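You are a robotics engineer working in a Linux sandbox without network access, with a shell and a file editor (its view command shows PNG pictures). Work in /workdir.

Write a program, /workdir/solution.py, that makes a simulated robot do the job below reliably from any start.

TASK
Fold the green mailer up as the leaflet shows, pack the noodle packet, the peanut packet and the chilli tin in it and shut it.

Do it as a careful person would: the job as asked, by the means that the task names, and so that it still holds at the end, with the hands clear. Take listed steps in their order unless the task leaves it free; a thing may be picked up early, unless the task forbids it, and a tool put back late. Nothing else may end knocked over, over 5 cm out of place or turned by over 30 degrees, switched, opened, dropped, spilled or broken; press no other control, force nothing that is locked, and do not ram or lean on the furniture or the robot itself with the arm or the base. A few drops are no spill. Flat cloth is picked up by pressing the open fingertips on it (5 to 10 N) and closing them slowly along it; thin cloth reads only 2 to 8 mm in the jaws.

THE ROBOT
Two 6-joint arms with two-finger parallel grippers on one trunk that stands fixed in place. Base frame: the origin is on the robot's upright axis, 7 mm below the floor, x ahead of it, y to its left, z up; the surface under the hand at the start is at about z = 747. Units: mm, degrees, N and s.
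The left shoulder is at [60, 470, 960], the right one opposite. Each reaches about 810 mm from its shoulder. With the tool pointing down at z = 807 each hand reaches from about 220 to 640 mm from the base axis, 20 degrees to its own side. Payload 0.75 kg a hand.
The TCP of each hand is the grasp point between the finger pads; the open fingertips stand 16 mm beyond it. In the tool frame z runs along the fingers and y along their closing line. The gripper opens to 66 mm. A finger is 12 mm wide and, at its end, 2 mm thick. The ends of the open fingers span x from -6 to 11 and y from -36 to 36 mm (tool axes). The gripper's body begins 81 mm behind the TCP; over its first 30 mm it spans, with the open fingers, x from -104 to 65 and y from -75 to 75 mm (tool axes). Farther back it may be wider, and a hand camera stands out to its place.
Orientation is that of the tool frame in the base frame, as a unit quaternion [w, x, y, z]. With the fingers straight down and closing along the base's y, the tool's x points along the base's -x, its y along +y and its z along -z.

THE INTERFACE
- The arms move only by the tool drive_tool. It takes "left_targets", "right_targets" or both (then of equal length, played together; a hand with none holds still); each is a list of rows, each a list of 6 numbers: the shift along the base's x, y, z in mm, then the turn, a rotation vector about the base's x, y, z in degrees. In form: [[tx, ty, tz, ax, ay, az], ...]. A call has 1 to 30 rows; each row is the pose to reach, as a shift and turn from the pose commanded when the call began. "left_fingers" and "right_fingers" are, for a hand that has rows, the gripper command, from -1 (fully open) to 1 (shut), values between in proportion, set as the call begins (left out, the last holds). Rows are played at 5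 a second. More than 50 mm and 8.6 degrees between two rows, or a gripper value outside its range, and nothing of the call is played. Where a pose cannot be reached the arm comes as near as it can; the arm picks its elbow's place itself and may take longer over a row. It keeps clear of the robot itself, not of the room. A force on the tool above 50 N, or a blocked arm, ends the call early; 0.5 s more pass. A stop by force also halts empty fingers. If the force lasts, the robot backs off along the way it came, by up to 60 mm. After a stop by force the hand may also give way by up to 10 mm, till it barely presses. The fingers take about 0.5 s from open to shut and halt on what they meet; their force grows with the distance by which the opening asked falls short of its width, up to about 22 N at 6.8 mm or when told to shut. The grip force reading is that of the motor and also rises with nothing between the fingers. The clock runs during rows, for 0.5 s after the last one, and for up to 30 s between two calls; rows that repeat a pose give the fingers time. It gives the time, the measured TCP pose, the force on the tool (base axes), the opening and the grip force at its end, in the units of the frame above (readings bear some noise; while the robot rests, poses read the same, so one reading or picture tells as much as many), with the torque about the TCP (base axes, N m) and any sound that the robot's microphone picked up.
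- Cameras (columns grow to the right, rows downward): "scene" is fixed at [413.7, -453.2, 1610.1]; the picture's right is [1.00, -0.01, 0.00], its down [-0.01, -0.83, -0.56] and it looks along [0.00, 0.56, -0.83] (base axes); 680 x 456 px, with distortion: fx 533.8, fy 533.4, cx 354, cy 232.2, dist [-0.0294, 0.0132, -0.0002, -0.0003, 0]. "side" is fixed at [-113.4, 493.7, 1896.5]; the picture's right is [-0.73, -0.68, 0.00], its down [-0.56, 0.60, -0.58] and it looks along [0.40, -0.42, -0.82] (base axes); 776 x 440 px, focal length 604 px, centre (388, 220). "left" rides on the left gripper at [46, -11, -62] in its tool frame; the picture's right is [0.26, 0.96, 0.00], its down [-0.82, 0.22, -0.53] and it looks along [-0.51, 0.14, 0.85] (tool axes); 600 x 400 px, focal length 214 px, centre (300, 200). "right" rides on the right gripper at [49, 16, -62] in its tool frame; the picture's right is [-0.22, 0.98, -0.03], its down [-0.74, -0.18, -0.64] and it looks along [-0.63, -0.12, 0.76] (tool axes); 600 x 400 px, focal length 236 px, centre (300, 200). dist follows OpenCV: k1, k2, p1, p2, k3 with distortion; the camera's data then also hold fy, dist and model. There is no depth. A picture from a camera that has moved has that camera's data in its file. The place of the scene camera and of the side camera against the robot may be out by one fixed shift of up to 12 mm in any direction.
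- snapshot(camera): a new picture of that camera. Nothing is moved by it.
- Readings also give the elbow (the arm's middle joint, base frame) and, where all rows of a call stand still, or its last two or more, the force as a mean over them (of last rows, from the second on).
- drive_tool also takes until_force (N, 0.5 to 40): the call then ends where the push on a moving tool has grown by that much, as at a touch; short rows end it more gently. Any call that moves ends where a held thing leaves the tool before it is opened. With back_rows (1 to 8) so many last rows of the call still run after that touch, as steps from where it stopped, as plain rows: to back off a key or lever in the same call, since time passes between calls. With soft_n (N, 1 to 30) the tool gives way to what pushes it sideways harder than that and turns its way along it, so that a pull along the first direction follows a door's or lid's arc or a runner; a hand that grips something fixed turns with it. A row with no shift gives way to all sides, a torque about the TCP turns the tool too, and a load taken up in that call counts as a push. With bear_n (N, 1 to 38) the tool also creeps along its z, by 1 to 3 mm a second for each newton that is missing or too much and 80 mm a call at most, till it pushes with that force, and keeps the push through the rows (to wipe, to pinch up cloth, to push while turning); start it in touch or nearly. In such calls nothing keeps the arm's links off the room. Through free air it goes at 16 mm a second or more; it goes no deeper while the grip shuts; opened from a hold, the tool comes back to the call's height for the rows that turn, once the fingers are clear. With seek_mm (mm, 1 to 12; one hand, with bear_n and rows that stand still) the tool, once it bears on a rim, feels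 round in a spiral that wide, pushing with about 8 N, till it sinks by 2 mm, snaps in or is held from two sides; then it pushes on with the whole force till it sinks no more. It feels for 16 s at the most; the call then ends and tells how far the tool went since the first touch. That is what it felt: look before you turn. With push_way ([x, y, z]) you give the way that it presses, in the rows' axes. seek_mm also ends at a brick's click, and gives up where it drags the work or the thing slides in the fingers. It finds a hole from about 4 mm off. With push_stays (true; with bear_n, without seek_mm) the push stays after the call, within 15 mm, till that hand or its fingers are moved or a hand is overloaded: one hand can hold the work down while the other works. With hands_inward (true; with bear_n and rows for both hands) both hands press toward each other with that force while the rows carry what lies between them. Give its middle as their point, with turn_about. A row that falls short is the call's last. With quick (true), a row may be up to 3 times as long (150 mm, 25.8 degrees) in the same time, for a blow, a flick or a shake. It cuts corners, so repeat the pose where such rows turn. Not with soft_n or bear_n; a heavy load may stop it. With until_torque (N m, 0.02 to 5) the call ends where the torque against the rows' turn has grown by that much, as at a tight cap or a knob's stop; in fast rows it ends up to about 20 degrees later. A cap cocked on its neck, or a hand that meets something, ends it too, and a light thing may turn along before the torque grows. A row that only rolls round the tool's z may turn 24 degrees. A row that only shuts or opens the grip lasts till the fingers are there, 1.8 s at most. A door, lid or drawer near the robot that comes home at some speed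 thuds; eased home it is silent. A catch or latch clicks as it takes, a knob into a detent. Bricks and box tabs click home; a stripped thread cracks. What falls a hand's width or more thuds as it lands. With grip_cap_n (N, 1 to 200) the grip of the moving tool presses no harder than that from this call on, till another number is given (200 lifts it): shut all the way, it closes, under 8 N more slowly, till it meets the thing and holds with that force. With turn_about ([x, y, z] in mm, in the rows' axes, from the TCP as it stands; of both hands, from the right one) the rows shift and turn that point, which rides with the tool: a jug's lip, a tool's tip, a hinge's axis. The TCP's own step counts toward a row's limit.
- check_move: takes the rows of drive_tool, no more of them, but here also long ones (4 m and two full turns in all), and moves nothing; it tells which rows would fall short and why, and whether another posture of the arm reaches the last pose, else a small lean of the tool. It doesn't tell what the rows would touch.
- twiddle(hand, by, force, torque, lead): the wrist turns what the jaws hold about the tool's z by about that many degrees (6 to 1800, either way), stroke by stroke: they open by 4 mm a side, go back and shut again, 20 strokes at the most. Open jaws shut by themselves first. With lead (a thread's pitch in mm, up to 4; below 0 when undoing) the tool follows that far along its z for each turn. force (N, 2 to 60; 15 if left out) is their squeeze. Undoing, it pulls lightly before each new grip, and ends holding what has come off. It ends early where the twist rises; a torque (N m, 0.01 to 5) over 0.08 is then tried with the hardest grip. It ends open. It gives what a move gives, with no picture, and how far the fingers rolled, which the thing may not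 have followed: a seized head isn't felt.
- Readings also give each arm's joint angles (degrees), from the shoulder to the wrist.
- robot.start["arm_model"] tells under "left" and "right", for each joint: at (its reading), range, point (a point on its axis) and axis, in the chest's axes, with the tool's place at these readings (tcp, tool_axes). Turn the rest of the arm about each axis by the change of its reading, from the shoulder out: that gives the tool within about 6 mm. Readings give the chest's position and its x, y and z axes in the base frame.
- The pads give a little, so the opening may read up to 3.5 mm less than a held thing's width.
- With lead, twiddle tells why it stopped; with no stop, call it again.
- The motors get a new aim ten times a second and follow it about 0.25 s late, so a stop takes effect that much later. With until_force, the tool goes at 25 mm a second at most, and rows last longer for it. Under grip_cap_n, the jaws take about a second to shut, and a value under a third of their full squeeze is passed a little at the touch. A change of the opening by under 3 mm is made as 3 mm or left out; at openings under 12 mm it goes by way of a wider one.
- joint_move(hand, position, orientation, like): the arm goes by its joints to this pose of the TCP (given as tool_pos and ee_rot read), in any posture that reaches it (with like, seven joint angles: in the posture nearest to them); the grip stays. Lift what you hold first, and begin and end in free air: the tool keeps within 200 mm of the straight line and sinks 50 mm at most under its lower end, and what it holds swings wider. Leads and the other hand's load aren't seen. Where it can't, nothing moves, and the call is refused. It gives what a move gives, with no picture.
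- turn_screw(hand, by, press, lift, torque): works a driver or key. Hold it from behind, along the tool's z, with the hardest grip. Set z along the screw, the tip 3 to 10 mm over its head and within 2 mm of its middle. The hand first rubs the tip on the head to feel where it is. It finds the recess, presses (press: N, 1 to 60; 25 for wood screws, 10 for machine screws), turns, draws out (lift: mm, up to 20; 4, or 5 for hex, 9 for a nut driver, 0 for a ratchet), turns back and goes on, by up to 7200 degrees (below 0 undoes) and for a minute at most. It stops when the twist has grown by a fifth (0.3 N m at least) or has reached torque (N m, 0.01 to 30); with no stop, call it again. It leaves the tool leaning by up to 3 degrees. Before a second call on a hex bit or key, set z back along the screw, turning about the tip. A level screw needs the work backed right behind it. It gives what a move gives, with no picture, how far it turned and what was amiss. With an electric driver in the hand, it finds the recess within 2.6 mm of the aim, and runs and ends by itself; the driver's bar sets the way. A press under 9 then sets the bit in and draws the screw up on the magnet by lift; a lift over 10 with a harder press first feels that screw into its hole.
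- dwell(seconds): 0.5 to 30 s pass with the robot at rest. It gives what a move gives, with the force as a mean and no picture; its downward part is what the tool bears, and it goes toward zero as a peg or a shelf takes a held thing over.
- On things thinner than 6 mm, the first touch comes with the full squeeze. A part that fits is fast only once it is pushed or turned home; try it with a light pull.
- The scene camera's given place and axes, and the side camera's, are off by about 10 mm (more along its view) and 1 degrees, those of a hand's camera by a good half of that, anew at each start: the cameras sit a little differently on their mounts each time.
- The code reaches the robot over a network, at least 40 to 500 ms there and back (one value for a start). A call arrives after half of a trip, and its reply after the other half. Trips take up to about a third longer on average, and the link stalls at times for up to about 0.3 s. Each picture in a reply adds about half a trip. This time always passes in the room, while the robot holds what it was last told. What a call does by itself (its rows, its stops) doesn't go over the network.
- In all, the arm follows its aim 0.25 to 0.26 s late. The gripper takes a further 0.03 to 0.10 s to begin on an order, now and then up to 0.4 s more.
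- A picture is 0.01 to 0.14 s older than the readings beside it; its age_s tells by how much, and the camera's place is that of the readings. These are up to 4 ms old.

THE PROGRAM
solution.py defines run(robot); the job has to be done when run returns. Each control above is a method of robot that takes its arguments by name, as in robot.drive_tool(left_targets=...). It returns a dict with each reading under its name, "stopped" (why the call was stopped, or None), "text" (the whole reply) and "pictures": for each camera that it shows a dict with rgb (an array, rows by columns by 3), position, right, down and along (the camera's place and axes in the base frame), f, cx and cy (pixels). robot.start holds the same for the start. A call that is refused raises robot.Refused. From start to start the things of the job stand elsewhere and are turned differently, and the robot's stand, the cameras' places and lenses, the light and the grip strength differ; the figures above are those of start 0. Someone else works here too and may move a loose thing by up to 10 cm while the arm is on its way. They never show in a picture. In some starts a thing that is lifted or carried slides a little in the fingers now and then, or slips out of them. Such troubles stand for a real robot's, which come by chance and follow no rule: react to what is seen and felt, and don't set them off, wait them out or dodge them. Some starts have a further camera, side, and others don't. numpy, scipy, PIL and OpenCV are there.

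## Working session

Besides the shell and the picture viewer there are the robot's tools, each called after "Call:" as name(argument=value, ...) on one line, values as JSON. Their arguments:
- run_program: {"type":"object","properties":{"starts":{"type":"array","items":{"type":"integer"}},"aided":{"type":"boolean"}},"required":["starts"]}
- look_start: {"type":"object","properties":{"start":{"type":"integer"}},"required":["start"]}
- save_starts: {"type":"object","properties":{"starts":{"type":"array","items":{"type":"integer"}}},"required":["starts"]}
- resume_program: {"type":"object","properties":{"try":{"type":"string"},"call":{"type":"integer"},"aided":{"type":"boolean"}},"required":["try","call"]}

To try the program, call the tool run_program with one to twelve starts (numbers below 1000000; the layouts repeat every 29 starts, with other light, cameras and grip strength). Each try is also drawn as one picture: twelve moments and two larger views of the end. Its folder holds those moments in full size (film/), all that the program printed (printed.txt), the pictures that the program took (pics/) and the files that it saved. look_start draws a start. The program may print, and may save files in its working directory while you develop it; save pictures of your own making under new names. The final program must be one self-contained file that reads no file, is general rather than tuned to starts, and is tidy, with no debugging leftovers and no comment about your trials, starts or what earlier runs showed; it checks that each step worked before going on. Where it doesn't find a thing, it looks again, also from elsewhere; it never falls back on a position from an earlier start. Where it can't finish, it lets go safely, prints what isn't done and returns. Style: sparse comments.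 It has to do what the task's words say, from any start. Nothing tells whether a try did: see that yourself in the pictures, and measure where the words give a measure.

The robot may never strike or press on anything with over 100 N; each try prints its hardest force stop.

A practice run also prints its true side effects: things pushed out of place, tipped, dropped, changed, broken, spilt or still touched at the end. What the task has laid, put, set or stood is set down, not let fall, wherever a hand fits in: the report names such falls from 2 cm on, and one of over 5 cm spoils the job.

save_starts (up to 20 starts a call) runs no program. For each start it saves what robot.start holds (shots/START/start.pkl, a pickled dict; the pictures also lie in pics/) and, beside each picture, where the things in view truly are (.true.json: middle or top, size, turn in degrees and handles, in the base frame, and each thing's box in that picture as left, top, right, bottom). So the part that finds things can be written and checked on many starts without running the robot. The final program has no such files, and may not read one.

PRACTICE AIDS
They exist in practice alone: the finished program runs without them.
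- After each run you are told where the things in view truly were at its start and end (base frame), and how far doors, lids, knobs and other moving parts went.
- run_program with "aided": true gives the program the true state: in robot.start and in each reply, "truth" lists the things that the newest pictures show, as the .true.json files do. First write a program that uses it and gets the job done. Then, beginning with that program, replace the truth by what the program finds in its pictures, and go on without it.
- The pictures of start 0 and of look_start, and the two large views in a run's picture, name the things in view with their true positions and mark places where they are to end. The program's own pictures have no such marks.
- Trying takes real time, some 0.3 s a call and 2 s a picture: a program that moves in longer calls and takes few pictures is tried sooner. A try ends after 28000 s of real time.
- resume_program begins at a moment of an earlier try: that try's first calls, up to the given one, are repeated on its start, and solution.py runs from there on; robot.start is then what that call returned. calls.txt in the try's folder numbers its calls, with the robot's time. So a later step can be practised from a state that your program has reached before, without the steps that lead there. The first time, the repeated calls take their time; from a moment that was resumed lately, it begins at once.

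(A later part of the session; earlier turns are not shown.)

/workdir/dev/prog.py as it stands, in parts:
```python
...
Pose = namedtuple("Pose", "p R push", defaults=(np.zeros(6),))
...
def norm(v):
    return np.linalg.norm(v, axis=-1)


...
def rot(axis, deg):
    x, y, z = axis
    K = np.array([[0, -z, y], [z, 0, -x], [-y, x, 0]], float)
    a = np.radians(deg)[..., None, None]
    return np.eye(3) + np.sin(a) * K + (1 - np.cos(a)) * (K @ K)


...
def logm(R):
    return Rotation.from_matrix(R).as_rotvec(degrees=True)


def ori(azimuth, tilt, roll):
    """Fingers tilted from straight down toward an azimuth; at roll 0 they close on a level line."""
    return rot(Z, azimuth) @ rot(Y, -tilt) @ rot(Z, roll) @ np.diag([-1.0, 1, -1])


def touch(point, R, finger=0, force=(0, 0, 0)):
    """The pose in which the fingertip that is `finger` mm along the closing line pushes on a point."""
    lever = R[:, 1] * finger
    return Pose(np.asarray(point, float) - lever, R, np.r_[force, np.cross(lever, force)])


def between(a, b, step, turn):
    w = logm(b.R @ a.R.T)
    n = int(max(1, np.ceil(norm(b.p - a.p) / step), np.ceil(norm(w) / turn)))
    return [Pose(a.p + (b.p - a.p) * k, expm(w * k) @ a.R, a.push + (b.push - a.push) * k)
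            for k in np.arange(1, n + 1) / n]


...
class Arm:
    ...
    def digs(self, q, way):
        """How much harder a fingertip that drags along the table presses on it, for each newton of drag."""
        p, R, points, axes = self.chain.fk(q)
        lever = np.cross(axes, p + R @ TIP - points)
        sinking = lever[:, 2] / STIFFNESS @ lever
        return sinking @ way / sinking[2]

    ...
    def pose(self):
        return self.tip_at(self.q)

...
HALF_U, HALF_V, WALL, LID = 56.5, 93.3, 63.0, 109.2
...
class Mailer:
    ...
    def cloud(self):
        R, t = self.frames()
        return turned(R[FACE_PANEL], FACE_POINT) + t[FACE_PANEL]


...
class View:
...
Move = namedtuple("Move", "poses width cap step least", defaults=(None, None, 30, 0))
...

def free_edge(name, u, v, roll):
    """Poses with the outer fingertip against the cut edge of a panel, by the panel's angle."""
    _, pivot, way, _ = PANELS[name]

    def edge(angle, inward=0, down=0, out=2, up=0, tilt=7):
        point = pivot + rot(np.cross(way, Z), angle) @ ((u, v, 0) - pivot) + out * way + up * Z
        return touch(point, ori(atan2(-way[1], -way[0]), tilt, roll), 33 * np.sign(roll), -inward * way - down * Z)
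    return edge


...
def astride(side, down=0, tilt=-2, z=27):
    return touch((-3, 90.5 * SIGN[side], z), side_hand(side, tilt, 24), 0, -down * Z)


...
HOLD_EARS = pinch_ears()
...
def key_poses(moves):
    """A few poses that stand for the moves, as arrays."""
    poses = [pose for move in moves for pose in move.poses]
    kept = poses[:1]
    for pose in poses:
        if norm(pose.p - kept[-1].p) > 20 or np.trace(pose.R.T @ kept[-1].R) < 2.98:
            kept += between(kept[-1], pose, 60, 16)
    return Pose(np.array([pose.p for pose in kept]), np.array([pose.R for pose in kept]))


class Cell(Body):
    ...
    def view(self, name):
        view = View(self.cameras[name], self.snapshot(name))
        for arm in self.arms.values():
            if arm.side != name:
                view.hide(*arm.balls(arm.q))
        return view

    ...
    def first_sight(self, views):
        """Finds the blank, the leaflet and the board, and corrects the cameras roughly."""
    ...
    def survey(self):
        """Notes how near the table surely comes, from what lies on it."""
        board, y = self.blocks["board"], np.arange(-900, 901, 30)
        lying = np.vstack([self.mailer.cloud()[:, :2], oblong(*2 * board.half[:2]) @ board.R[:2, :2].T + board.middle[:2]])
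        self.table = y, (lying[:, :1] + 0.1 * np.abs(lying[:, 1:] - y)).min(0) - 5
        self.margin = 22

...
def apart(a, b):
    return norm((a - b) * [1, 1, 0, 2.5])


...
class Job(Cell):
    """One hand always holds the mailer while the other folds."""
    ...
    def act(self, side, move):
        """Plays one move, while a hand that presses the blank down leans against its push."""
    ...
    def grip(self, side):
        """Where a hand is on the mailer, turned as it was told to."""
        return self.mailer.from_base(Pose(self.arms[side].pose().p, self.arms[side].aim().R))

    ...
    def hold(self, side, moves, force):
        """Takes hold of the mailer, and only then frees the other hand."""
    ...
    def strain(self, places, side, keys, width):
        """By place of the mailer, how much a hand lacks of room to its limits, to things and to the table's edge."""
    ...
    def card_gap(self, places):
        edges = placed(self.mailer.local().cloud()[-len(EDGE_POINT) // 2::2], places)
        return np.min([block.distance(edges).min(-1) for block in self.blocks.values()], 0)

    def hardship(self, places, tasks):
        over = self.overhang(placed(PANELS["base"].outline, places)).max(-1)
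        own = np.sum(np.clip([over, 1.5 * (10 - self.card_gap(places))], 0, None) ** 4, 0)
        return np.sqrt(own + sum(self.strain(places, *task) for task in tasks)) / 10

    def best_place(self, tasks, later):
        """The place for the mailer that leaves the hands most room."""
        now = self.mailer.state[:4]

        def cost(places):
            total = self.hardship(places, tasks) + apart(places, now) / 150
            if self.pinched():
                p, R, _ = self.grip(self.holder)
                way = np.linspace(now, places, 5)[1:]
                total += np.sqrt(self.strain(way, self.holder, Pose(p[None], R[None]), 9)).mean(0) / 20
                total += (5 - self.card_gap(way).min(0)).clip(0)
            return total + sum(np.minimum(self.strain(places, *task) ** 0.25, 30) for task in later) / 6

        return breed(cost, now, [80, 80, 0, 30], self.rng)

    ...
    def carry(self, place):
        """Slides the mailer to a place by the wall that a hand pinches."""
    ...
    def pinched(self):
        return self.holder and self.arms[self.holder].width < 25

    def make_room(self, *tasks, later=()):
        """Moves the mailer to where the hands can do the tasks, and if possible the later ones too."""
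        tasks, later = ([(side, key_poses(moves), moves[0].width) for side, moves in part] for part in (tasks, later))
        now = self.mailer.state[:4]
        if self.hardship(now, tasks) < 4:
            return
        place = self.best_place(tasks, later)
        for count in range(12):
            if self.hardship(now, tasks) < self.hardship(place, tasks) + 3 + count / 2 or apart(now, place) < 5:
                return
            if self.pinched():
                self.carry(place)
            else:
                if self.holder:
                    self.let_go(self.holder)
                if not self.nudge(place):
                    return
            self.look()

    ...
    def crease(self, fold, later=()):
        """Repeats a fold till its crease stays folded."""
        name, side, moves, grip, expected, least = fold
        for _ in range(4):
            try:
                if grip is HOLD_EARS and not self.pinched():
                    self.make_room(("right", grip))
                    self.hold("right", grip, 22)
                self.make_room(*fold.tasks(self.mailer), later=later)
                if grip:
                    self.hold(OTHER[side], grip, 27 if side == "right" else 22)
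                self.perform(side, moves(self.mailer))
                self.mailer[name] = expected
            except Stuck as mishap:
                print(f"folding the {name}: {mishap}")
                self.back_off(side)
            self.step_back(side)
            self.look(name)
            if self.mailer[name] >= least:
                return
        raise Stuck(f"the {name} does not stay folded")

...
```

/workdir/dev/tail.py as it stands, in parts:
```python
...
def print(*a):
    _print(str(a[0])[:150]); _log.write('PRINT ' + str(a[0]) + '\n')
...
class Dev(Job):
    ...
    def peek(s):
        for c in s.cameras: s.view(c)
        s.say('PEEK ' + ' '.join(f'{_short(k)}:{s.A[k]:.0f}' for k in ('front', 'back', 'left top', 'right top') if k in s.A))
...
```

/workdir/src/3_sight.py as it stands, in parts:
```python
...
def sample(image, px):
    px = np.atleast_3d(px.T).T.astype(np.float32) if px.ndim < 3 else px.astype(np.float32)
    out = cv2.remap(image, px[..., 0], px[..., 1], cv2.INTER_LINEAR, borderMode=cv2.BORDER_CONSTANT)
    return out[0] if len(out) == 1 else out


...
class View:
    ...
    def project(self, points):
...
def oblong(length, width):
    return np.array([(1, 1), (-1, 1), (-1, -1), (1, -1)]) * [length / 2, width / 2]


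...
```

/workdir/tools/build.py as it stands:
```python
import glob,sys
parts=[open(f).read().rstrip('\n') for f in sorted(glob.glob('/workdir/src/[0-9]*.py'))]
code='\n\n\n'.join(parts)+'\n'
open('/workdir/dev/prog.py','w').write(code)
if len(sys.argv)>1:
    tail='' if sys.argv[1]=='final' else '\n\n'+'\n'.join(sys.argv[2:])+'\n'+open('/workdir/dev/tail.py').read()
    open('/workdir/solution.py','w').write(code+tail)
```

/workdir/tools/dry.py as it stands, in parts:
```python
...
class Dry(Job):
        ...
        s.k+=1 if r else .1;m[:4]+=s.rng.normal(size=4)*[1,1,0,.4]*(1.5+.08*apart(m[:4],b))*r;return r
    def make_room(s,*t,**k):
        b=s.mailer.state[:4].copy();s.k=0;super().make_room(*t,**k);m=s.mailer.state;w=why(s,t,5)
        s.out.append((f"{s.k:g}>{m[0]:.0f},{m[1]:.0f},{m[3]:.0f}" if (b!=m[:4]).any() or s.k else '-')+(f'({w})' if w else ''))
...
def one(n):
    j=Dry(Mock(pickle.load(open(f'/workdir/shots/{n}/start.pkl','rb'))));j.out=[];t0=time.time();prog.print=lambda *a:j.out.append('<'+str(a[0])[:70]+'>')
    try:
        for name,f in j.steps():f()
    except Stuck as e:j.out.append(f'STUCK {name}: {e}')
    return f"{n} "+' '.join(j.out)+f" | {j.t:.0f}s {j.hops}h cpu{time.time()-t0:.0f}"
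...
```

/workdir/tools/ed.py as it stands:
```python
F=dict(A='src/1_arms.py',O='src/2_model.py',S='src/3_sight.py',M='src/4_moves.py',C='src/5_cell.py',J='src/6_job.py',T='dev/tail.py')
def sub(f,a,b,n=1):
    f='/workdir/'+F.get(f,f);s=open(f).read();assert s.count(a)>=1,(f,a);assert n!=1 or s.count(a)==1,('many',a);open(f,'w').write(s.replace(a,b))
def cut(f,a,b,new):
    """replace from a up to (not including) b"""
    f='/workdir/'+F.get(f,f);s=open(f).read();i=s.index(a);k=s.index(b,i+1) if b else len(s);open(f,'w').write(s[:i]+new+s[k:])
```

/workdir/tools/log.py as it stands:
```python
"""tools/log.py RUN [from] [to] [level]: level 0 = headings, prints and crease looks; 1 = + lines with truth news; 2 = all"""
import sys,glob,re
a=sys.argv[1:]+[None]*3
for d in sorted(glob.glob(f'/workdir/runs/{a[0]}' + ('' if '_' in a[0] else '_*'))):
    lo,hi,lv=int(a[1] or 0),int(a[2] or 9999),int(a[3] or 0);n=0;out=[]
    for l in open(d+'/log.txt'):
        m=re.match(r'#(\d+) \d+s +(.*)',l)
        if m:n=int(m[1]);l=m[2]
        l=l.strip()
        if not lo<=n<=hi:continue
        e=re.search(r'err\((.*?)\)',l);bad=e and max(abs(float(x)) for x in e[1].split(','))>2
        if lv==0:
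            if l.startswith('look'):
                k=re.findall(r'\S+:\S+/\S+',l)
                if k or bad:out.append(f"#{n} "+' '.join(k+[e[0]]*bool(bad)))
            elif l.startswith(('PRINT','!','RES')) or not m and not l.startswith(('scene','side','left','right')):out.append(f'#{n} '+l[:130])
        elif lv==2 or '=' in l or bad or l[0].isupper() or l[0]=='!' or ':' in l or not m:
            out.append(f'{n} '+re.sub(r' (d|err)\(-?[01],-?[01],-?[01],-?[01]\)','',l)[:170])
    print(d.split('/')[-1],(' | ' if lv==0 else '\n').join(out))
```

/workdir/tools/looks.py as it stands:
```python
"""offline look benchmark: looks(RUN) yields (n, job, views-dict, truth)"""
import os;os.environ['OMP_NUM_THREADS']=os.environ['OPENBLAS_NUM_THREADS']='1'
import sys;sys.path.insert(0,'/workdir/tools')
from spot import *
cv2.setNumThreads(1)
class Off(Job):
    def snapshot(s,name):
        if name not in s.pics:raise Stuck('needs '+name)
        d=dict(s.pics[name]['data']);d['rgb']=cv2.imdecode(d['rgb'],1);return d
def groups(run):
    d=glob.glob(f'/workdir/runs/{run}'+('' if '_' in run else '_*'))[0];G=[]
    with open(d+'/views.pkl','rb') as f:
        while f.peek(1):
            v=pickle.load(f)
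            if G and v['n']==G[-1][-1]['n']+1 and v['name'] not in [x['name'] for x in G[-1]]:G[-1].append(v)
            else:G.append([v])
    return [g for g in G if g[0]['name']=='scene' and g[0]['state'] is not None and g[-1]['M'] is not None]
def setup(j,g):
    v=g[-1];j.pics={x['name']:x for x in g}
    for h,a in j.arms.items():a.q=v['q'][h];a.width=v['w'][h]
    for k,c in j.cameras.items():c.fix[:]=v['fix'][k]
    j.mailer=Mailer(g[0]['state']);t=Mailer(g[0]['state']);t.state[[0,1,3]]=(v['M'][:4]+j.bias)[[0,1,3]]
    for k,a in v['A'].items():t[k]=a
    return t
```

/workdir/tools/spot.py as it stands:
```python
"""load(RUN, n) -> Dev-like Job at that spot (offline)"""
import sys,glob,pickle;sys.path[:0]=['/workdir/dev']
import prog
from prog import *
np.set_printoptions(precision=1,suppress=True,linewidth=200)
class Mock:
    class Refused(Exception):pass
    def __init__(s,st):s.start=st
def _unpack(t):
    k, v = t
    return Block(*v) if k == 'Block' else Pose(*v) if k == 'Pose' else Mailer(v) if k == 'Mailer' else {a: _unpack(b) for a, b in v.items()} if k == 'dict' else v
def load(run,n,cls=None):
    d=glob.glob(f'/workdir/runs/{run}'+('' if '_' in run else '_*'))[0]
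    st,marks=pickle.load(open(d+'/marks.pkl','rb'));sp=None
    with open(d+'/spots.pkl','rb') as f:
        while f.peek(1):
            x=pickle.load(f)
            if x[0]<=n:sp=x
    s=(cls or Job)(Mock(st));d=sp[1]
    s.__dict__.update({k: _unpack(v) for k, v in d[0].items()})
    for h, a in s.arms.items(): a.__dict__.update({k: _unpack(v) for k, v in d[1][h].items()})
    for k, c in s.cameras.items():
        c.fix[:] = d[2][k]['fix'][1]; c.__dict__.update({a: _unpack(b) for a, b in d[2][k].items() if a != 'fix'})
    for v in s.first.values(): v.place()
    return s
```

```bash
cd /workdir && python3 tools/log.py 126 0 900 1 | cut -c1-120
```

```text
126_start12 97 STEP 2 raising the front wall
97 CREASE front
97 PLACE (380,-123,748,1)
104 !  stopped in row 16 (right hand): the force on the tool passed its limit at 50 N (the readings are from after the s
104 PRINT folding the front: stopped in row 16 (right hand): the force on the tool passed its limit at 50 N (the reading
105 r(-95,-117,42) e(0,-1,-1) L(-1,0,6) w66 M=350,-105,748,1,0 back=78
111 look (354,-104,748,1) d(18,24,0,0) front:-0/-0
111 PLACE (380,-108,748,-0)
113 r(-106,-105,69) e(0,-1,-0) L(2,2,1) w0 M=364,-101,748,5,0
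118 r(-101,133,69) e(1,-1,-1) L(0,1,1) w0 M=376,-105,748,3,0 back=75
141 r(-81,30,44) e(-3,0,-3) L(6,0,2) w55 front=35
142 r(-48,28,54) e(4,-2,0) L(6,4,-3) w23 front=88
143 r(0,28,29) e(3,-2,-3) L(5,1,-9) w34 front=156 Lfe=-54
144 r(-53,29,97) e(0,-1,-1) L(-1,-1,3) w34 front=86 Lfe=-24
148 look (382,-103,748,3) d(1,-2,0,0) front:78/86
148 STEP 3 folding the ears in
148 CREASE right back ear
151 r(83,-123,9) e(2,-1,-0) L(0,1,-2) w0 Rbe=3
152 r(31,-65,18) e(0,-1,-0) L(5,4,-3) w0 back=72 Rfe=-24 Rbe=139
153 r(36,-165,29) e(-1,0,0) L(0,0,-2) w0 Rbe=77
157 look (381,-104,748,3) Rbe:72/77
157 CREASE right front ear
159 r(-86,-116,13) e(-1,0,0) L(1,1,-2) w0 Rfe=-3
160 r(-25,-66,13) e(2,-2,0) L(-2,0,-2) w0 front=81 Rfe=133
161 r(-34,-165,25) e(0,0,0) L(-3,-2,2) w0 Rfe=73
165 look (381,-104,748,3) Rfe:72/73
165 CREASE right back ear
167 r(65,-76,46) e(1,-2,1) L(1,2,-2) w40 Rbe=126
168 r(58,-75,46) e(2,-1,1) L(-1,0,-0) w4 back=87 Rbe=172
169 r(51,-150,46) e(-1,0,1) L(0,0,-2) w48 Rbe=92
171 go2 r(67,-146,215) e(0,0,-1) L(-1,0,2) w48 back=77
174 look (381,-104,748,3) Rbe:90/92
174 CREASE right front ear
178 r(-54,-75,45) e(2,-1,-0) L(0,1,1) w40 front=77 Rfe=119
179 r(-57,-75,44) e(-1,-1,-1) L(1,2,-3) w4 front=89 Rfe=172
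180 r(-52,-149,47) e(0,1,2) L(-1,-2,1) w47 Rfe=94
181 go1 r(47,-155,230) e(0,0,-0) L(-2,-1,0) w47 front=83
184 look (381,-104,748,3) Rfe:90/94
184 CREASE left back ear
189 r(6,-86,6) e(-3,4,1) L(3,0,1) w2 back=85 Rbe=94
196 PLACE (419,-182,748,13)
197 r(51,-161,6) e(-2,2,0) L(-10,-5,-2) w2 M=418,-174,748,9,0 Rfe=88 Rbe=88
205 l(82,123,11) e(2,2,-1) L(0,-2,-3) w0 Lbe=-3
206 l(28,64,15) e(0,0,2) L(3,-7,-4) w0 Lbe=139
207 l(36,165,24) e(2,0,-1) L(-1,1,2) w0 Lbe=77
213 look (424,-173,748,9) err(2,0,0,1) Lbe:73/77
213 CREASE left front ear
215 l(-88,115,13) e(-3,-1,2) L(3,-8,-3) w0 Lfe=-4
216 l(-23,65,16) e(6,1,2) L(0,-2,2) w0 Lfe=130
217 l(-33,164,26) e(1,-1,0) L(2,-5,2) w0 Lfe=72
222 look (424,-174,748,9) err(2,-1,0,1) Lfe:68/72
222 CREASE left back ear
226 l(52,74,48) e(-2,0,2) L(2,-5,-0) w40 Lbe=126
227 l(58,74,46) e(2,0,1) L(-2,3,-0) w4 Lbe=172
228 l(53,150,46) e(0,0,0) L(2,-3,-1) w48 Lbe=92
233 look (424,-174,748,9) err(2,-1,0,-0) Lbe:89/92
233 CREASE left front ear
236 l(-52,76,48) e(4,2,3) L(0,-4,-2) w40 front=77 Lfe=117
237 l(-57,74,47) e(-1,0,2) L(1,-4,-1) w5 front=88 Lfe=172
238 l(-52,150,47) e(0,0,1) L(2,-6,-2) w48 front=82 Lfe=92
242 look (424,-174,748,9) err(2,-1,0,1) Lfe:94/92
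242 STEP 4 locking the left side
242 PLACE (418,-109,748,-26)
243 r(-43,-15,6) e(0,-3,1) L(2,2,-4) w2 M=404,-116,747,-21,0 Rfe=97 Rbe=95
250 r(4,-85,7) e(-1,0,-1) L(3,5,-18) w2 M=403,-117,763,-21,10 Router=10 Rfe=94
252 r(4,-84,6) e(0,0,0) L(1,2,-19) w2 M=404,-116,748,-21,0 Louter=16 Ltop=8 Router=1 Linner=7
257 look (407,-115,748,-20) Louter:25/16
258 l(4,163,82) e(1,4,-2) L(-2,0,2) w30 Louter=53
259 l(10,102,86) e(3,5,2) L(0,-1,-1) w66 Louter=90
```

```bash
cd /workdir && python3 tools/log.py 126 97 119 2 | cut -c1-100; ls runs/126_start12; tail -3 runs/126_start12/calls.txt; free -m; python3 - <<'E'
import sys;sys.path.insert(0,'/workdir/tools')
from spot import *
for n in (103,104,112,113,117,118):
    j=load('126',n);a=j.arms['right'];print(n,a.q,a.pose().p,a.pose().R[:,2],a.pose().R[:,0],'%.2f %.2f'%(a.digs(a.q,X),a.digs(a.q,Y)))
E
```

```text
126_start12 97 STEP 2 raising the front wall
97 CREASE front
97 PLACE (380,-123,748,1)
98 l(-20,146,6) e(0,-1,1) L(0,1,-5) w63
99 l(-19,147,31) e(1,1,-0) L(-3,5,3) w63
100 go1 l(13,567,213) e(0,0,1) L(2,0,-3) w63
103 go3 r(-120,-142,70) e(-1,0,-0) L(0,0,0) w66
104 !  stopped in row 16 (right hand): the force on the tool passed its limit at 50 N (the readings 
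104 r(-114,-140,0) e(0,0,0) L(0,0,0) w0
104 PRINT folding the front: stopped in row 16 (right hand): the force on the tool passed its limit 
105 r(-95,-117,42) e(0,-1,-1) L(-1,0,6) w66 M=350,-105,748,1,0 back=78
107 go2 r(19,-64,267) e(0,0,0) L(1,1,-0) w66
111 look (354,-104,748,1) d(18,24,0,0) front:-0/-0
111 PLACE (380,-108,748,-0)
112 go1 r(-133,-94,70) e(-1,0,0) L(1,1,-3) w66
113 r(-106,-105,69) e(0,-1,-0) L(2,2,1) w0 M=364,-101,748,5,0
116 look (368,-100,748,5) d(-4,4,0,-0)
117 go1 r(-121,137,70) e(1,0,1) L(-3,-6,4) w0
118 r(-101,133,69) e(1,-1,-1) L(0,1,1) w0 M=376,-105,748,3,0 back=75
log.txt
marks.pkl
pics
printed.txt
solution.py
spots.pkl
views.pkl
               total        used        free      shared  buff/cache   available
Mem:            3987         284        3757          13         138        3702
Swap:              0           0           0
103 [ 52.5  24.3 112.6  -4.4  80.4  90.4] [ 218.5 -271.6  817.7] [-0.4 -0.5 -0.8] [-0.8  0.6 -0. ] 0.24 0.21
104 [ 52.3  40.6 105.1  -5.   79.1  85.1] [ 224.3 -269.1  747.9] [-0.4 -0.5 -0.7] [-0.8  0.6  0.1] 0.24 0.21
112 [60.1 32.9 96.5 -4.4 88.1 90.1] [ 222.7 -199.7  817.9] [-0.3 -0.5 -0.8] [-0.9  0.5  0. ] 0.21 0.26
113 [57.6 33.8 95.  -8.2 88.5 84.6] [ 250.1 -210.2  817. ] [-0.3 -0.5 -0.8] [-0.9  0.5  0. ] 0.26 0.23
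117 [ 72.6  42.5  69.1  -4.2  69.2 -89. ] [235.2  25.8 818.1] [ 0.  0. -1.] [ 0.9 -0.3 -0. ] 0.16 0.40
118 [ 70.4  44.2  66.2  -4.   71.  -88.8] [255.3  23.5 816.6] [-0. -0. -1.] [ 0.9 -0.4 -0. ] 0.17 0.38tail: cannot open 'runs/126_start12/calls.txt' for reading: No such file or directory
```

```bash
cd /workdir && python3 - <<'E'
import sys;sys.path.insert(0,'/workdir/tools')
from looks import *
j=load('126',104,Off);g=[g for g in groups('126') if g[0]['n']>112][0];setup(j,g);T=[]
for k in j.pics:
    v=j.view(k);grid=np.stack(np.meshgrid(np.arange(500,-500,-2.),np.arange(420,120,-2.))[::-1],-1)
    im=sample(v.rgb,v.project(np.insert(grid,2,746.2,2)))[...,::-1].astype(np.uint8).copy()
    P=lambda x,y:(int((500-y)/2),int((420-x)/2))
    cv2.polylines(im,[np.array([P(x,y) for y,x in zip(*j.table)])],0,(0,0,255));cv2.circle(im,P(221,-270),3,(255,0,0));T.append(im)
cv2.imwrite('view/a.png',cv2.resize(np.vstack(T),None,fx=1.6,fy=1.6))
E
```

```text
(no output)
```

View /workdir/view/a.png

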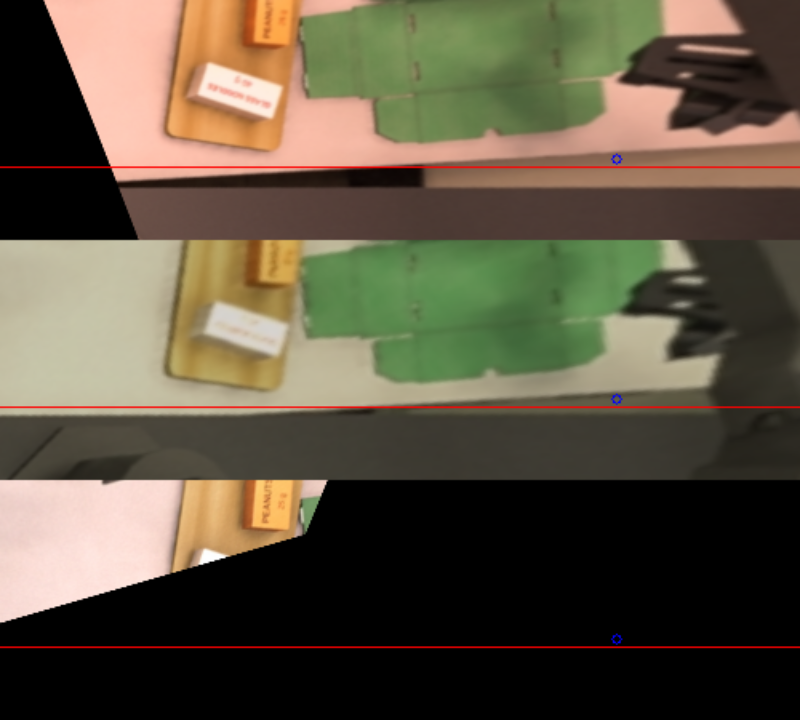

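```bash
cd /workdir && cat > /tmp/edge.py <<'E'
import sys;sys.path.insert(0,'/workdir/tools')
from looks import *
T=[]
for n in range(29):
    j=Job(Mock(pickle.load(open(f'shots/{n}/start.pkl','rb'))));j.first_sight(list(j.first.values()));j.survey()
    grid=np.stack(np.meshgrid(np.arange(500,-500,-4.),np.arange(330,130,-2.))[::-1],-1)
    v=max((j.first[k] for k in j.fixed),key=lambda v:(v.p[0]-183)/(v.p[2]-839))
    im=sample(v.rgb,v.project(np.insert(grid,2,j.mailer['z']-1.6,2)))[...,::-1].astype(np.uint8).copy()
    for x in (200,250):cv2.line(im,(0,(330-x)//2),(250,(330-x)//2),(0,0,255))
    cv2.putText(im,str(n),(2,12),0,.45,(255,0,0));T.append(im)
T.append(0*im)
cv2.imwrite('view/a.png',np.vstack([np.hstack(T[i:i+5]) for i in range(0,30,5)]))
E
python3 /tmp/edge.py
```

```text
(no output)
```

View /workdir/view/a.png

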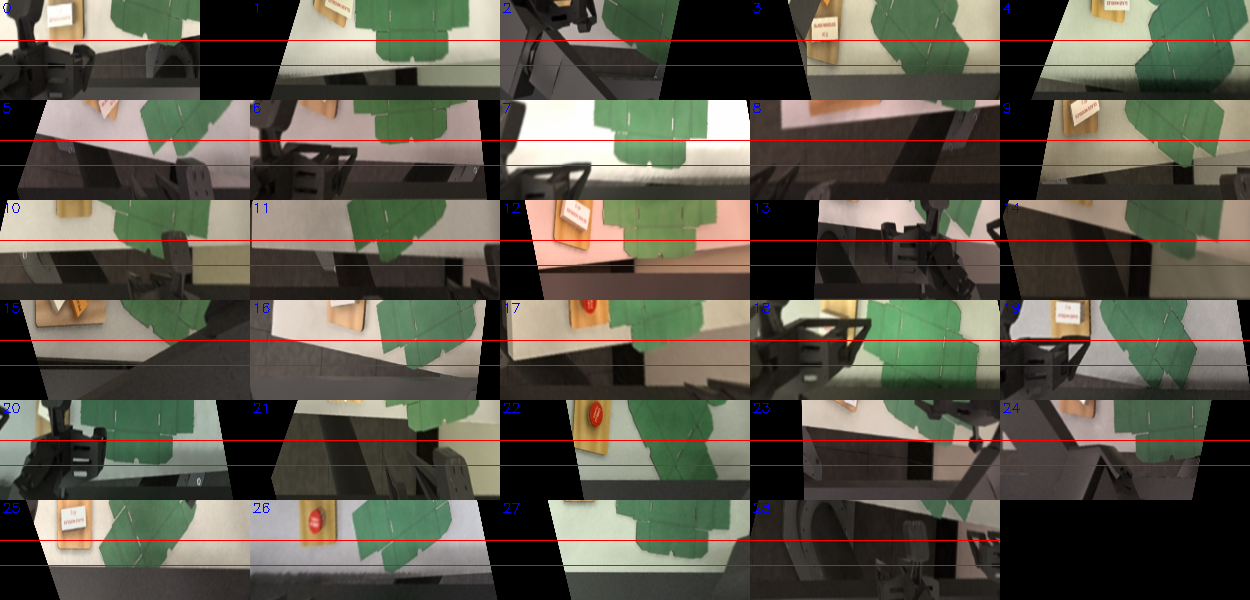

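```bash
cd /workdir && python3 - <<'E'
import sys;sys.path.insert(0,'/workdir/tools')
from ed import *
cut('C','        """Notes how near the table surely',"        self.margin = 22",'''        """Notes how near the table surely comes, from the board on it and the blank, which may jut over its edge."""
        board, y = self.blocks["board"], np.arange(-900, 901, 30)
        corners = oblong(*2 * board.half[:2]) @ board.R[:2, :2].T + board.middle[:2]
        lying = np.vstack([self.mailer.cloud()[:, :2] + (30, 0), corners - (10, 0)])
        self.table = y, (lying[:, :1] + 0.1 * np.abs(lying[:, 1:] - y)).min(0)
''')
sub('M','''def free_edge(''','''def pinch_lid(angle):
    def jaws(v):
        R = rot(V, 90 - angle)
        return touch(HALF_U * U + R @ [0, v, 105], R @ ori(90, 72, 0))
    return [Move([jaws(-165), jaws(-165), jaws(-70)], 44), Move([jaws(-70)] * 5, 0, 12, least=0.8)]


def free_edge(''')
cut('J',"    def best_place(self","            return total + sum(",'''    def best_place(self, tasks, later):
        """The place for the mailer that leaves the hands most room."""
        now = self.mailer.state[:4]

        def cost(places):
            total = self.hardship(places, tasks) + apart(places, now) / 150
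            if self.pinched():
                p, R, _ = self.grip(self.holder)
                way = np.linspace(now, places, 5)[1:]
                total += np.sqrt(self.strain(way, self.holder, Pose(p[None], R[None]), 9)).mean(0) / 20
                total += (5 - self.card_gap(way).min(0)).clip(0)
''')
sub('J','''        place = self.best_place(tasks, later)
''','''        handle = pinch_lid(self.mailer["back"])
        if not self.pinched() and self.mailer["back"] > 35 and self.strain(now, "right", key_poses(handle), 44) < 12 ** 4:
            if self.hardship(now, tasks) < self.hardship(self.best_place(tasks, later), tasks) + 3:
                return
            self.hold("right", handle, 1)
        place = self.best_place(tasks, later)
''')
sub('J','''                if grip is HOLD_EARS and not self.pinched():
                    self.make_room(("right", grip))
                    self.hold("right", grip, 22)
''','''                if grip is HOLD_EARS and self.holder != "right":
                    self.make_room(("right", grip))
                    self.hold("right", grip, 22)
''')
sub('tools/dry.py',"    def make_room(","    def carry(s,place):s.k+=10;super().carry(place)\n    def make_room(")
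E
python3 tools/build.py dev "RESUME=('126',4)"; (python3 tools/dry.py > /tmp/dry.txt 2>&1 &) ; sleep 1
```

```text
(no output)
```

Call:
resume_program(try="126_start12", call=242, aided=true)

```text
refused: try: one of 114_start12, 115_start12, 116_start12, 117_start12, 118_start12, 119_start12, 120_start12, 121_start12, 122_start12, 123_start12, 124_start12, 125_start12
```

```bash
cd /workdir && python3 tools/log.py 127 0 900 1 | cut -c1-120
```

```text
(no output)
```

```bash
cd /workdir && while pgrep -f tools/dry.py >/dev/null; do sleep 5; done; sed 's/ - - -/ ---/g' /tmp/dry.txt | cut -c1-330
```

```text
0 --- - 10>378,-119,-0 --- - 10>440,-124,15 - - 10>454,-57,-24 - 10>431,-42,-1 --- 10>403,-63,-17 | 507s 82h cpu19
1 - - 10>373,-160,1 --- - - 10>367,-223,8 10>413,-198,11 10>415,-227,21 - 10>320,-144,4 - - 10>349,-141,-1 --- | 510s 84h cpu25
2 - 10>415,-101,-9 --- --- 10>441,-142,22 --- 10>412,-79,21 --- - 10>406,-82,9 10>385,-97,-1 | 505s 80h cpu22
3 - 10>383,-157,-3 --- --- 10>428,-187,18 --- 10>368,-105,-33 10>390,-104,-20 10>376,-101,-5 --- - | 479s 70h cpu17
4 3>300,-229,-9 10>340,-243,9 10>377,-239,8 --- - - 10>290,-288,2(0:j11 0:boar5) 10>430,-238,18 10>280,-290,12 10>402,-241,16 10>307,-225,-15(0:j1-8 card:boar4) 10>310,-119,-4 - 10>332,-123,-10 - - 10>353,-125,-10 | 533s 74h cpu23
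5 3>358,-225,11 - 10>378,-229,11 --- - - 10>352,-235,28(0:boar4) 10>450,-212,29(card:boar4) 10>360,-274,30 10>386,-231,13 10>311,-212,0(0:j1-7) 10>320,-120,-7 - 10>337,-123,-11 --- | 526s 86h cpu25
6 - - 10>380,-138,1 --- - - 10>424,-188,17 --- 10>369,-109,17 --- - - 10>357,-115,14 | 487s 73h cpu18
7 1>345,-133,-19 10>392,-161,-4 --- --- 10>416,-198,14 - 10>413,-193,20 - 10>351,-125,6 --- --- | 494s 76h cpu21
8 3.1>380,-259,6(1:j1-4) 10>398,-283,8 10>411,-261,19 --- - - 10>388,-262,8(0:j1-4 0:boar-6) 10>392,-257,8(0:j14) 10>439,-263,42(0:boar3) 10>404,-260,12 10>535,-53,-8 10>532,4,-5 10>548,1,15 - 10>538,-8,-13 - 10>485,-107,-38 | 564s 91h cpu33
9 - - 10>387,-171,-4 --- - - 10>413,-189,13 --- 10>321,-119,7 - - 10>351,-124,2 --- | 510s 86h cpu24
10 - 10>389,-136,-4 --- --- 10>427,-169,14 --- 10>314,-134,2 - - 10>344,-134,-2 - - 10>358,-136,-3 | 513s 88h cpu26
11 1>376,-153,8 --- --- - 10>430,-181,19 --- 10>397,-114,6 <locking the left side: the left hand does not reach [393. -40. 773.]> - <locking the left side: the left hand does not reach [393. -40. 773.]> - <locking the left side: the left hand does not reach [393. -40. 773.]> STUCK locking the left side: the left side does not lo
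12 - - 10>377,-133,1 --- - - 10>430,-181,16 <folding the left back ear: the left hand does not reach [425. -68. 764> - <folding the left back ear: the left hand does not reach [425. -68. 764> - <folding the left back ear: the left hand does not reach [425. -68. 764> - <folding the left back ear: the left hand does not reach [425
13 2>379,-188,10 --- --- - 10>364,-246,7(0:j15) 10>409,-218,12 10>400,-232,37 10>417,-206,22 10>355,-168,-6 10>366,-97,-6 --- - - | 520s 88h cpu30
14 - - 10>385,-161,-1 --- - - 10>420,-190,14 --- 10>348,-130,6 - - 10>362,-132,4 --- | 482s 75h cpu18
15 -(card:boar5) 10>382,-189,-1 --- --- 10>398,-209,11 10>429,-192,18 - - 10>355,-143,-23 10>357,-136,-12 10>353,-131,-5 --- - | 491s 77h cpu19
16 2>360,-210,16 - 10>385,-215,12 --- - - 10>297,-266,3 10>435,-213,21 10>316,-271,21 10>381,-229,10 10>305,-197,-9(0:j12) 10>322,-92,-6 - 10>335,-91,-9 - - 10>358,-89,-8 | 548s 92h cpu27
17 - 10>377,-191,-1 --- --- 10>386,-215,9 10>417,-197,12 10>427,-212,22 - 10>347,-154,-9 - 10>356,-151,-4 --- - | 471s 64h cpu16
18 5>267,-167,-16 10>307,-207,-8 10>379,-190,-3 10>315,-172,14 --- - 10>293,-240,4 10>366,-221,-1 10>293,-243,16 10>324,-234,-3 10>301,-171,-10 10>303,-147,-4 - 10>328,-145,-11 - - 10>356,-144,-14 | 626s 113h cpu49
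19 1>298,-140,-13 10>394,-151,-5 --- --- 10>405,-162,10 --- 10>378,-107,20 --- - 10>377,-96,14 10>365,-107,11 | 514s 87h cpu26
20 - - 10>374,-53,0 --- - - 10>379,-82,-0 --- 10>370,-136,-25 10>380,-135,-20 10>368,-125,-5 --- - | 489s 75h cpu19
21 2>383,-195,12 --- --- - 10>363,-255,7(0:j11 0:boar5) 10>432,-195,19 10>402,-250,36 10>397,-211,15 10>380,-179,-26(0:j1-4 card:boar-3) 10>382,-81,-16 10>373,-86,-5 --- - | 512s 83h cpu26
22 2>303,-173,-7 10>376,-209,1 --- --- 10>296,-245,5 10>393,-217,7 10>319,-239,23 10>338,-226,1 10>320,-173,-17 10>323,-127,-6 - 10>338,-126,-10 - - 10>356,-121,-12 | 533s 89h cpu25
23 1>359,-210,-2 <folding the back: the left arm has no free way> - - 10>381,-210,5 --- - - 10>370,-223,32 10>435,-187,20 10>384,-235,34 10>401,-208,15 10>331,-176,-7 10>346,-106,-8 --- - 10>357,-108,-6 | 536s 89h cpu38
24 - - 10>376,-175,2 --- - - 10>408,-207,13 - 10>411,-197,19 - 10>318,-144,5 - - 10>349,-150,-1 --- | 519s 90h cpu25
25 6>300,-173,-4 - 10>373,-180,1 --- --- - 10>362,-169,7 - 10>352,-143,2 --- --- | 519s 83h cpu21
26 1>345,-156,7 - 10>379,-156,4 --- --- 10>453,-151,26 - - 10>343,-155,-28 10>358,-132,-14 10>347,-130,-6 --- - | 491s 69h cpu18
27 1>337,-189,-2 - 10>381,-187,0 --- - - 10>420,-180,13 --- 10>335,-136,6 - - 10>353,-135,2 --- | 500s 82h cpu20
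28 2>417,-191,5 --- --- - 10>473,-123,52 <folding the left back ear: the left arm has no free way> STUCK folding the ears in: the left arm has no free way | 241s 46h cpu25
```

```bash
cd /workdir && python3 - <<'E'
import sys;sys.path.insert(0,'/workdir/tools')
from ed import *
cut('C',"    poses = [pose for move in moves for pose in move.poses]","    return Pose(np.array([pose.p",'''    kept = moves[0].poses[:1]
    for move in moves:
        for pose in move.poses:
            if norm(pose.p - kept[-1].p) + 2 * norm(logm(pose.R.T @ kept[-1].R)) > (4 if pose is move.poses[-1] else 24):
                kept += between(kept[-1], pose, 60, 16)
''')
E
python3 tools/build.py dev "RESUME=('125',2)"; python3 tools/dry.py 11 12 | cut -c1-300
```

```text
11 2>371,-115,2 - 10>384,-116,0 - - - - - 10>427,-180,17 - - - 10>375,-109,-0 - - - - - - | 515s 88h cpu26
12 - - 10>381,-136,0 - - - - - 10>428,-182,15 - - - 10>368,-101,-35 10>394,-102,-19 10>381,-96,-6 - - - - | 491s 77h cpu19
```

Call:
resume_program(try="125_start12", call=97, aided=true)

```text
start 12: the program ran to its end; ended at 531 s after 283 calls; force stops 0; side effects: kit box left side is still touched; kit box left inner is still touched; picture: runs/127_start12/film.png
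truly, at the start (base frame, mm): green mailer middle [331.0, -129.0, 747.0], turned -90.0 degrees; noodle packet middle [297.0, 224.0, 764.0], turned 72.0 degrees; green mailer inside top [335.0, -129.0, 749.0], turned -90.0 degrees; peanut packet middle [385.0, 182.0, 763.0], turned -5.0 degrees; chilli tin middle [452.0, 210.0, 763.0], turned -78.0 degrees; green mailer front wall middle [243.0, -129.0, 747.0], turned to 0.0 degrees (shut 90.0, open 0.0); green mailer back wall middle [419.0, -128.0, 747.0], turned to -0.0 degrees (shut 90.0, open 0.0); small goods board middle [379.0, 206.0, 750.0], turned -99.0 degrees; green mailer left outer wall middle [330.0, -4.0, 747.0], turned to -0.0 degrees (shut 90.0, open 0.0); green mailer left front ear middle [244.0, -14.0, 747.0], turned to -0.0 degrees (shut 90.0, open 0.0); green mailer left back ear middle [417.0, -13.0, 747.0], turned to 0.0 degrees (shut 90.0, open 0.0); green mailer left wall top middle [330.0, 31.0, 747.0], turned to 0.0 degrees (shut 90.0, open 0.0); green mailer right outer wall middle [331.0, -254.0, 747.0], turned to -0.0 degrees (shut 90.0, open 0.0); green mailer right front ear middle [245.0, -244.0, 747.0], turned to -0.0 degrees (shut 90.0, open 0.0); green mailer right back ear middle [418.0, -243.0, 747.0], turned to 0.0 degrees (shut 90.0, open 0.0); green mailer left inner wall middle [330.0, 66.0, 747.0], turned to 0.0 degrees (shut 90.0, open 0.0)
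truly, at the end (base frame, mm): green mailer middle [375.0, -110.0, 747.0], turned -105.0 degrees; noodle packet middle [297.0, 224.0, 764.0], turned 72.0 degrees; green mailer inside top [379.0, -111.0, 749.0], turned -105.0 degrees; peanut packet middle [385.0, 182.0, 763.0], turned -5.0 degrees; chilli tin middle [452.0, 210.0, 763.0], turned -78.0 degrees; green mailer left inner wall middle [397.0, -26.0, 781.0], turned to 99.9 degrees (shut 90.0, open 0.0); green mailer left outer wall middle [399.0, -20.0, 779.0], turned to 90.4 degrees (shut 90.0, open 0.0); green mailer left wall top middle [398.0, -23.0, 811.0], turned to 80.5 degrees (shut 90.0, open 0.0); green mailer left front ear middle [367.0, -14.0, 779.0], turned to 90.0 degrees (shut 90.0, open 0.0); green mailer left back ear middle [430.0, -31.0, 779.0], turned to 90.0 degrees (shut 90.0, open 0.0); green mailer front wall middle [319.0, -95.0, 779.0], turned to 87.8 degrees (shut 90.0, open 0.0); green mailer left lid wing middle [462.0, -24.0, 866.0], turned to 0.0 degrees (shut 90.0, open 0.0); green mailer back wall middle [431.0, -125.0, 779.0], turned to 87.6 degrees (shut 90.0, open 0.0); green mailer lid middle [434.0, -126.0, 865.0], turned to -0.3 degrees (shut 90.0, open 0.0); green mailer right front ear middle [320.0, -189.0, 779.0], turned to 88.8 degrees (shut 90.0, open 0.0); green mailer right back ear middle [383.0, -205.0, 779.0], turned to 88.7 degrees (shut 90.0, open 0.0)
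truly, parts that move: green mailer front wall turns from 90 (shut) to 0 (open) degrees: 0 at the start, 0 to 155.9 on the way, 87.8 at the end; green mailer back wall turns from 90 (shut) to 0 (open) degrees: -0 at the start, -0 to 90 on the way, 87.6 at the end; green mailer left outer wall turns from 90 (shut) to 0 (open) degrees: -0 at the start, -0.1 to 90.6 on the way, 90.4 at the end; green mailer left front ear turns from 90 (shut) to 0 (open) degrees: -0 at the start, -55.7 to 172 on the way, 90 at the end; green mailer left back ear turns from 90 (shut) to 0 (open) degrees: 0 at the start, -25.6 to 172 on the way, 90 at the end; green mailer left wall top turns from 90 (shut) to 0 (open) degrees: 0 at the start, 0 to 95.9 on the way, 80.5 at the end; green mailer right outer wall turns from 90 (shut) to 0 (open) degrees: -0 at the start, -0 to 90.5 on the way, 51.6 at the end; green mailer right front ear turns from 90 (shut) to 0 (open) degrees: -0 at the start, -55.7 to 172 on the way, 88.8 at the end
folding the left front ear: the left arm refused a move: it found no way there; nothing moved
folding the left front ear: the left arm refused a move: it found no way there; nothing moved
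locking the right side: the wall does not close
locking the right side: the wall does not close
locking the right side: the wall does not close
STUCK step 5: the right side does not lock
marks 0:0 1:48 2:97 3:145 4:272 5:313 sim 531 real 843
```

```bash
cd /workdir && R=$(ls runs | tail -1); python3 tools/log.py $R 0 900 0 | cut -c1-2500
```

```text
127_start12 #145 front:80/86 | #154 Rbe:72/76 | #162 Rfe:72/73 | #172 Rbe:89/92 | #183 Rfe:90/93 | #217 Lbe:72/78 | #227 Lfe:69/71 | #240 Lbe:93/92 | #240 PRINT folding the left front ear: the left arm refused a move: it found no way there; nothing moved | #251 Lfe:67/71 | #251 PRINT folding the left front ear: the left arm refused a move: it found no way there; nothing moved | #261 Lfe:64/71 | #272 Lfe:89/93 | #289 Louter:18/16 | #302 ! click, click | #326 Router:27/17 | #335 PRINT locking the right side: the wall does not close | #341 Router:53/51 Rtop:37/57 Rinner:40/33 | #352 PRINT locking the right side: the wall does not close | #358 Router:52/52 Rtop:45/57 Rinner:47/36 | #374 PRINT locking the right side: the wall does not close | #380 Router:52/52 Rtop:53/58 Rinner:43/37 | #380 PRINT STUCK step 5: the right side does not lock | #380 PRINT marks 0:0 1:48 2:97 3:145 4:272 5:313 sim 531 real 843
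```

```bash
cd /workdir && python3 tools/log.py 127 290 352 2 | cut -c1-120; python3 tools/log.py 127 240 262 2 | grep -v look | cut -c1-70
```

```text
127_start12 290 l(4,162,83) e(1,3,-2) L(3,-2,-3) w30 Louter=53
291 l(9,100,86) e(2,4,3) L(2,-2,-2) w66 Louter=90
292 l(12,73,58) e(5,4,5) L(0,-1,-1) w66 Ltop=56 Linner=13
293 l(9,71,47) e(2,0,4) L(2,-1,-1) w63 Ltop=80
294 l(11,72,43) e(4,0,6) L(2,-2,-1) w53 Ltop=91
295 l(6,77,32) e(2,1,1) L(-4,2,0) w40 Lfe=90 Ltop=94 Linner=41
296 l(0,80,24) e(-2,0,-3) L(0,0,-1) w31 Lbe=89 Linner=58
297 l(1,83,24) e(0,-1,-0) L(-2,1,-1) w23 Linner=66
298 l(-1,90,28) e(2,0,1) L(1,-1,-5) w8 Ltop=70 Linner=110
299 l(-1,91,28) e(2,0,1) L(-4,2,-15) w9
300 l(-1,91,28) e(2,0,1) L(-4,2,-19) w9 Ltop=74 Linner=106
301 l(-4,91,18) e(-1,0,-9) L(-8,5,-17) w9 Ltop=78 Linner=102
302 ! click, click
302 l(-6,91,11) e(-3,0,-16) L(-10,6,-16) w9
303 l(-6,90,11) e(0,0,0) L(-1,0,2) w9
304 l(-5,92,11) e(1,1,0) L(0,0,-2) w26 front=87 Linner=100
306 look (378,-105,748,-23)
307 l(-3,91,25) e(0,0,-2) L(1,-1,-2) w26
308 l(-3,90,25) e(0,-1,-2) L(-2,2,3) w8
309 l(-3,90,25) e(0,0,0) L(0,0,-13) w8
310 r(6,-85,5) e(0,0,-0) L(0,0,-2) w2
311 r(-24,-120,85) e(0,2,0) L(-1,-3,2) w28 Rbe=92
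313 look (378,-105,748,-23)
313 STEP 5 locking the right side
313 PLACE (384,-105,748,-17)
314 l(-8,91,26) e(-1,-1,-0) L(-2,1,-1) w8 M=378,-106,748,-17,0
315 l(-5,90,25) e(0,0,-0) L(0,0,-13) w8
317 look (383,-105,748,-17)
319 go2 r(-1,-255,108) e(-1,0,-2) L(4,5,-7) w28
320 r(-1,-247,39) e(-1,1,-0) L(-2,-5,7) w0
321 l(-4,96,25) e(0,-1,-0) L(-2,1,-13) w8 M=379,-104,768,-17,13
322 r(-1,-206,38) e(-1,-1,0) L(2,4,-3) w0
323 l(-3,90,25) e(0,0,-0) L(1,-1,-16) w8 M=379,-106,748,-17,0 Router=17 Rtop=8 Rinner=7
324 l(-3,90,25) e(0,0,-0) L(5,-4,-17) w8
326 look (384,-105,748,-17) Router:27/17
327 r(4,-161,85) e(1,-1,1) L(0,1,1) w30 Router=54
328 r(8,-99,82) e(1,-2,-1) L(3,7,-8) w66 Router=90 Rtop=13 Rinner=9
329 r(11,-73,52) e(4,-4,-1) L(0,5,-5) w66 Rtop=66 Rinner=13
330 r(8,-71,45) e(2,0,3) L(-5,-7,5) w61 Rtop=86 Rinner=10
331 r(9,-71,38) e(3,0,1) L(-3,-5,1) w55 Rfe=93 Rtop=99 Rinner=13
332 r(4,-76,30) e(0,0,-1) L(-1,-2,-1) w41 Rinner=38
333 r(3,-81,25) e(1,-1,-1) L(-1,-1,-5) w33 M=381,-105,747,-17,0 Rfe=90 Rbe=90 Rinner=55
334 r(2,-81,26) e(2,3,2) L(-3,-5,1) w23 Rinner=61
335 r(-2,-84,29) e(1,6,2) L(-2,-5,5) w22 M=377,-107,748,-18,0 Rinner=65
335 PRINT locking the right side: the wall does not close
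336 r(-21,-84,80) e(-1,-1,0) L(1,3,-2) w66 Router=51 Rtop=57 Rinner=33
337 l(-3,89,25) e(0,0,-0) L(1,-1,-15) w8
338 go1 r(-145,-99,239) e(1,0,1) L(0,1,1) w66 back=87
341 look (383,-106,748,-17) Router:53/51 Rtop:37/57 Rinner:40/33
344 go3 r(6,-158,92) e(0,-1,-1) L(2,4,-3) w66
345 r(6,-133,62) e(-1,-1,-1) L(-4,-7,9) w66
346 r(9,-73,50) e(2,-4,-2) L(-2,-1,3) w66 Router=90
347 r(7,-73,42) e(0,-3,-0) L(1,3,-3) w63 Router=84 Rtop=69 Rinner=37
348 r(8,-73,37) e(2,-1,0) L(-1,-2,2) w53 Router=89 Rtop=77 Rinner=41
349 r(3,-77,29) e(-1,-1,-2) L(-3,-6,2) w41 Rtop=88 Rinner=51
350 r(4,-82,25) e(2,-2,-2) L(1,4,-2) w32 Rtop=97 Rinner=57
351 r(4,-83,25) e(3,1,1) L(-2,-1,1) w23 Rinner=63
352 r(-1,-84,29) e(2,6,2) L(-5,-10,10) w22 M=375,-108,749,-19,1 Rtop=95 Rinner=67
352 PRINT locking the right side: the wall does not close
240 CREASE left front ear
240 PRINT folding the left front ear: the left arm refused a move: it 
246 l(-256,106,304) e(-1,0,-1) L(0,-1,-1) w66
247 r(7,-94,6) e(0,0,-0) L(-5,-1,-21) w2
248 go1 l(-216,60,262) e(0,0,2) L(0,-2,1) w66
251 PRINT folding the left front ear: the left arm refused a move: it 
256 l(-254,101,304) e(-2,-1,-2) L(0,-1,-0) w66
257 r(7,-94,6) e(0,0,-0) L(-5,-1,-21) w2
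258 go1 l(-210,96,271) e(2,0,-1) L(0,-2,-0) w66
```

```bash
cd /workdir && cat > dev/t.py <<'E'
def TRY(j):
    j.peek()
    for k in range(2):
        j.act("right", Move([astride("right", 2)] * 6)); j.peek()
    j.act("right", Move([astride("right", 0, z=32)] * 4)); j.peek()
    j.act("right", Move([astride("right", 0, z=27)] * 4, 30))
    j.act("right", Move([astride("right", 0, z=15)] * 4))
    j.act("right", Move([astride("right", 0, z=15)] * 5, 0)); j.peek()
E
python3 tools/build.py dev "RESUME=('127',5,335)" "$(cat dev/t.py)"
```

```text
(no output)
```

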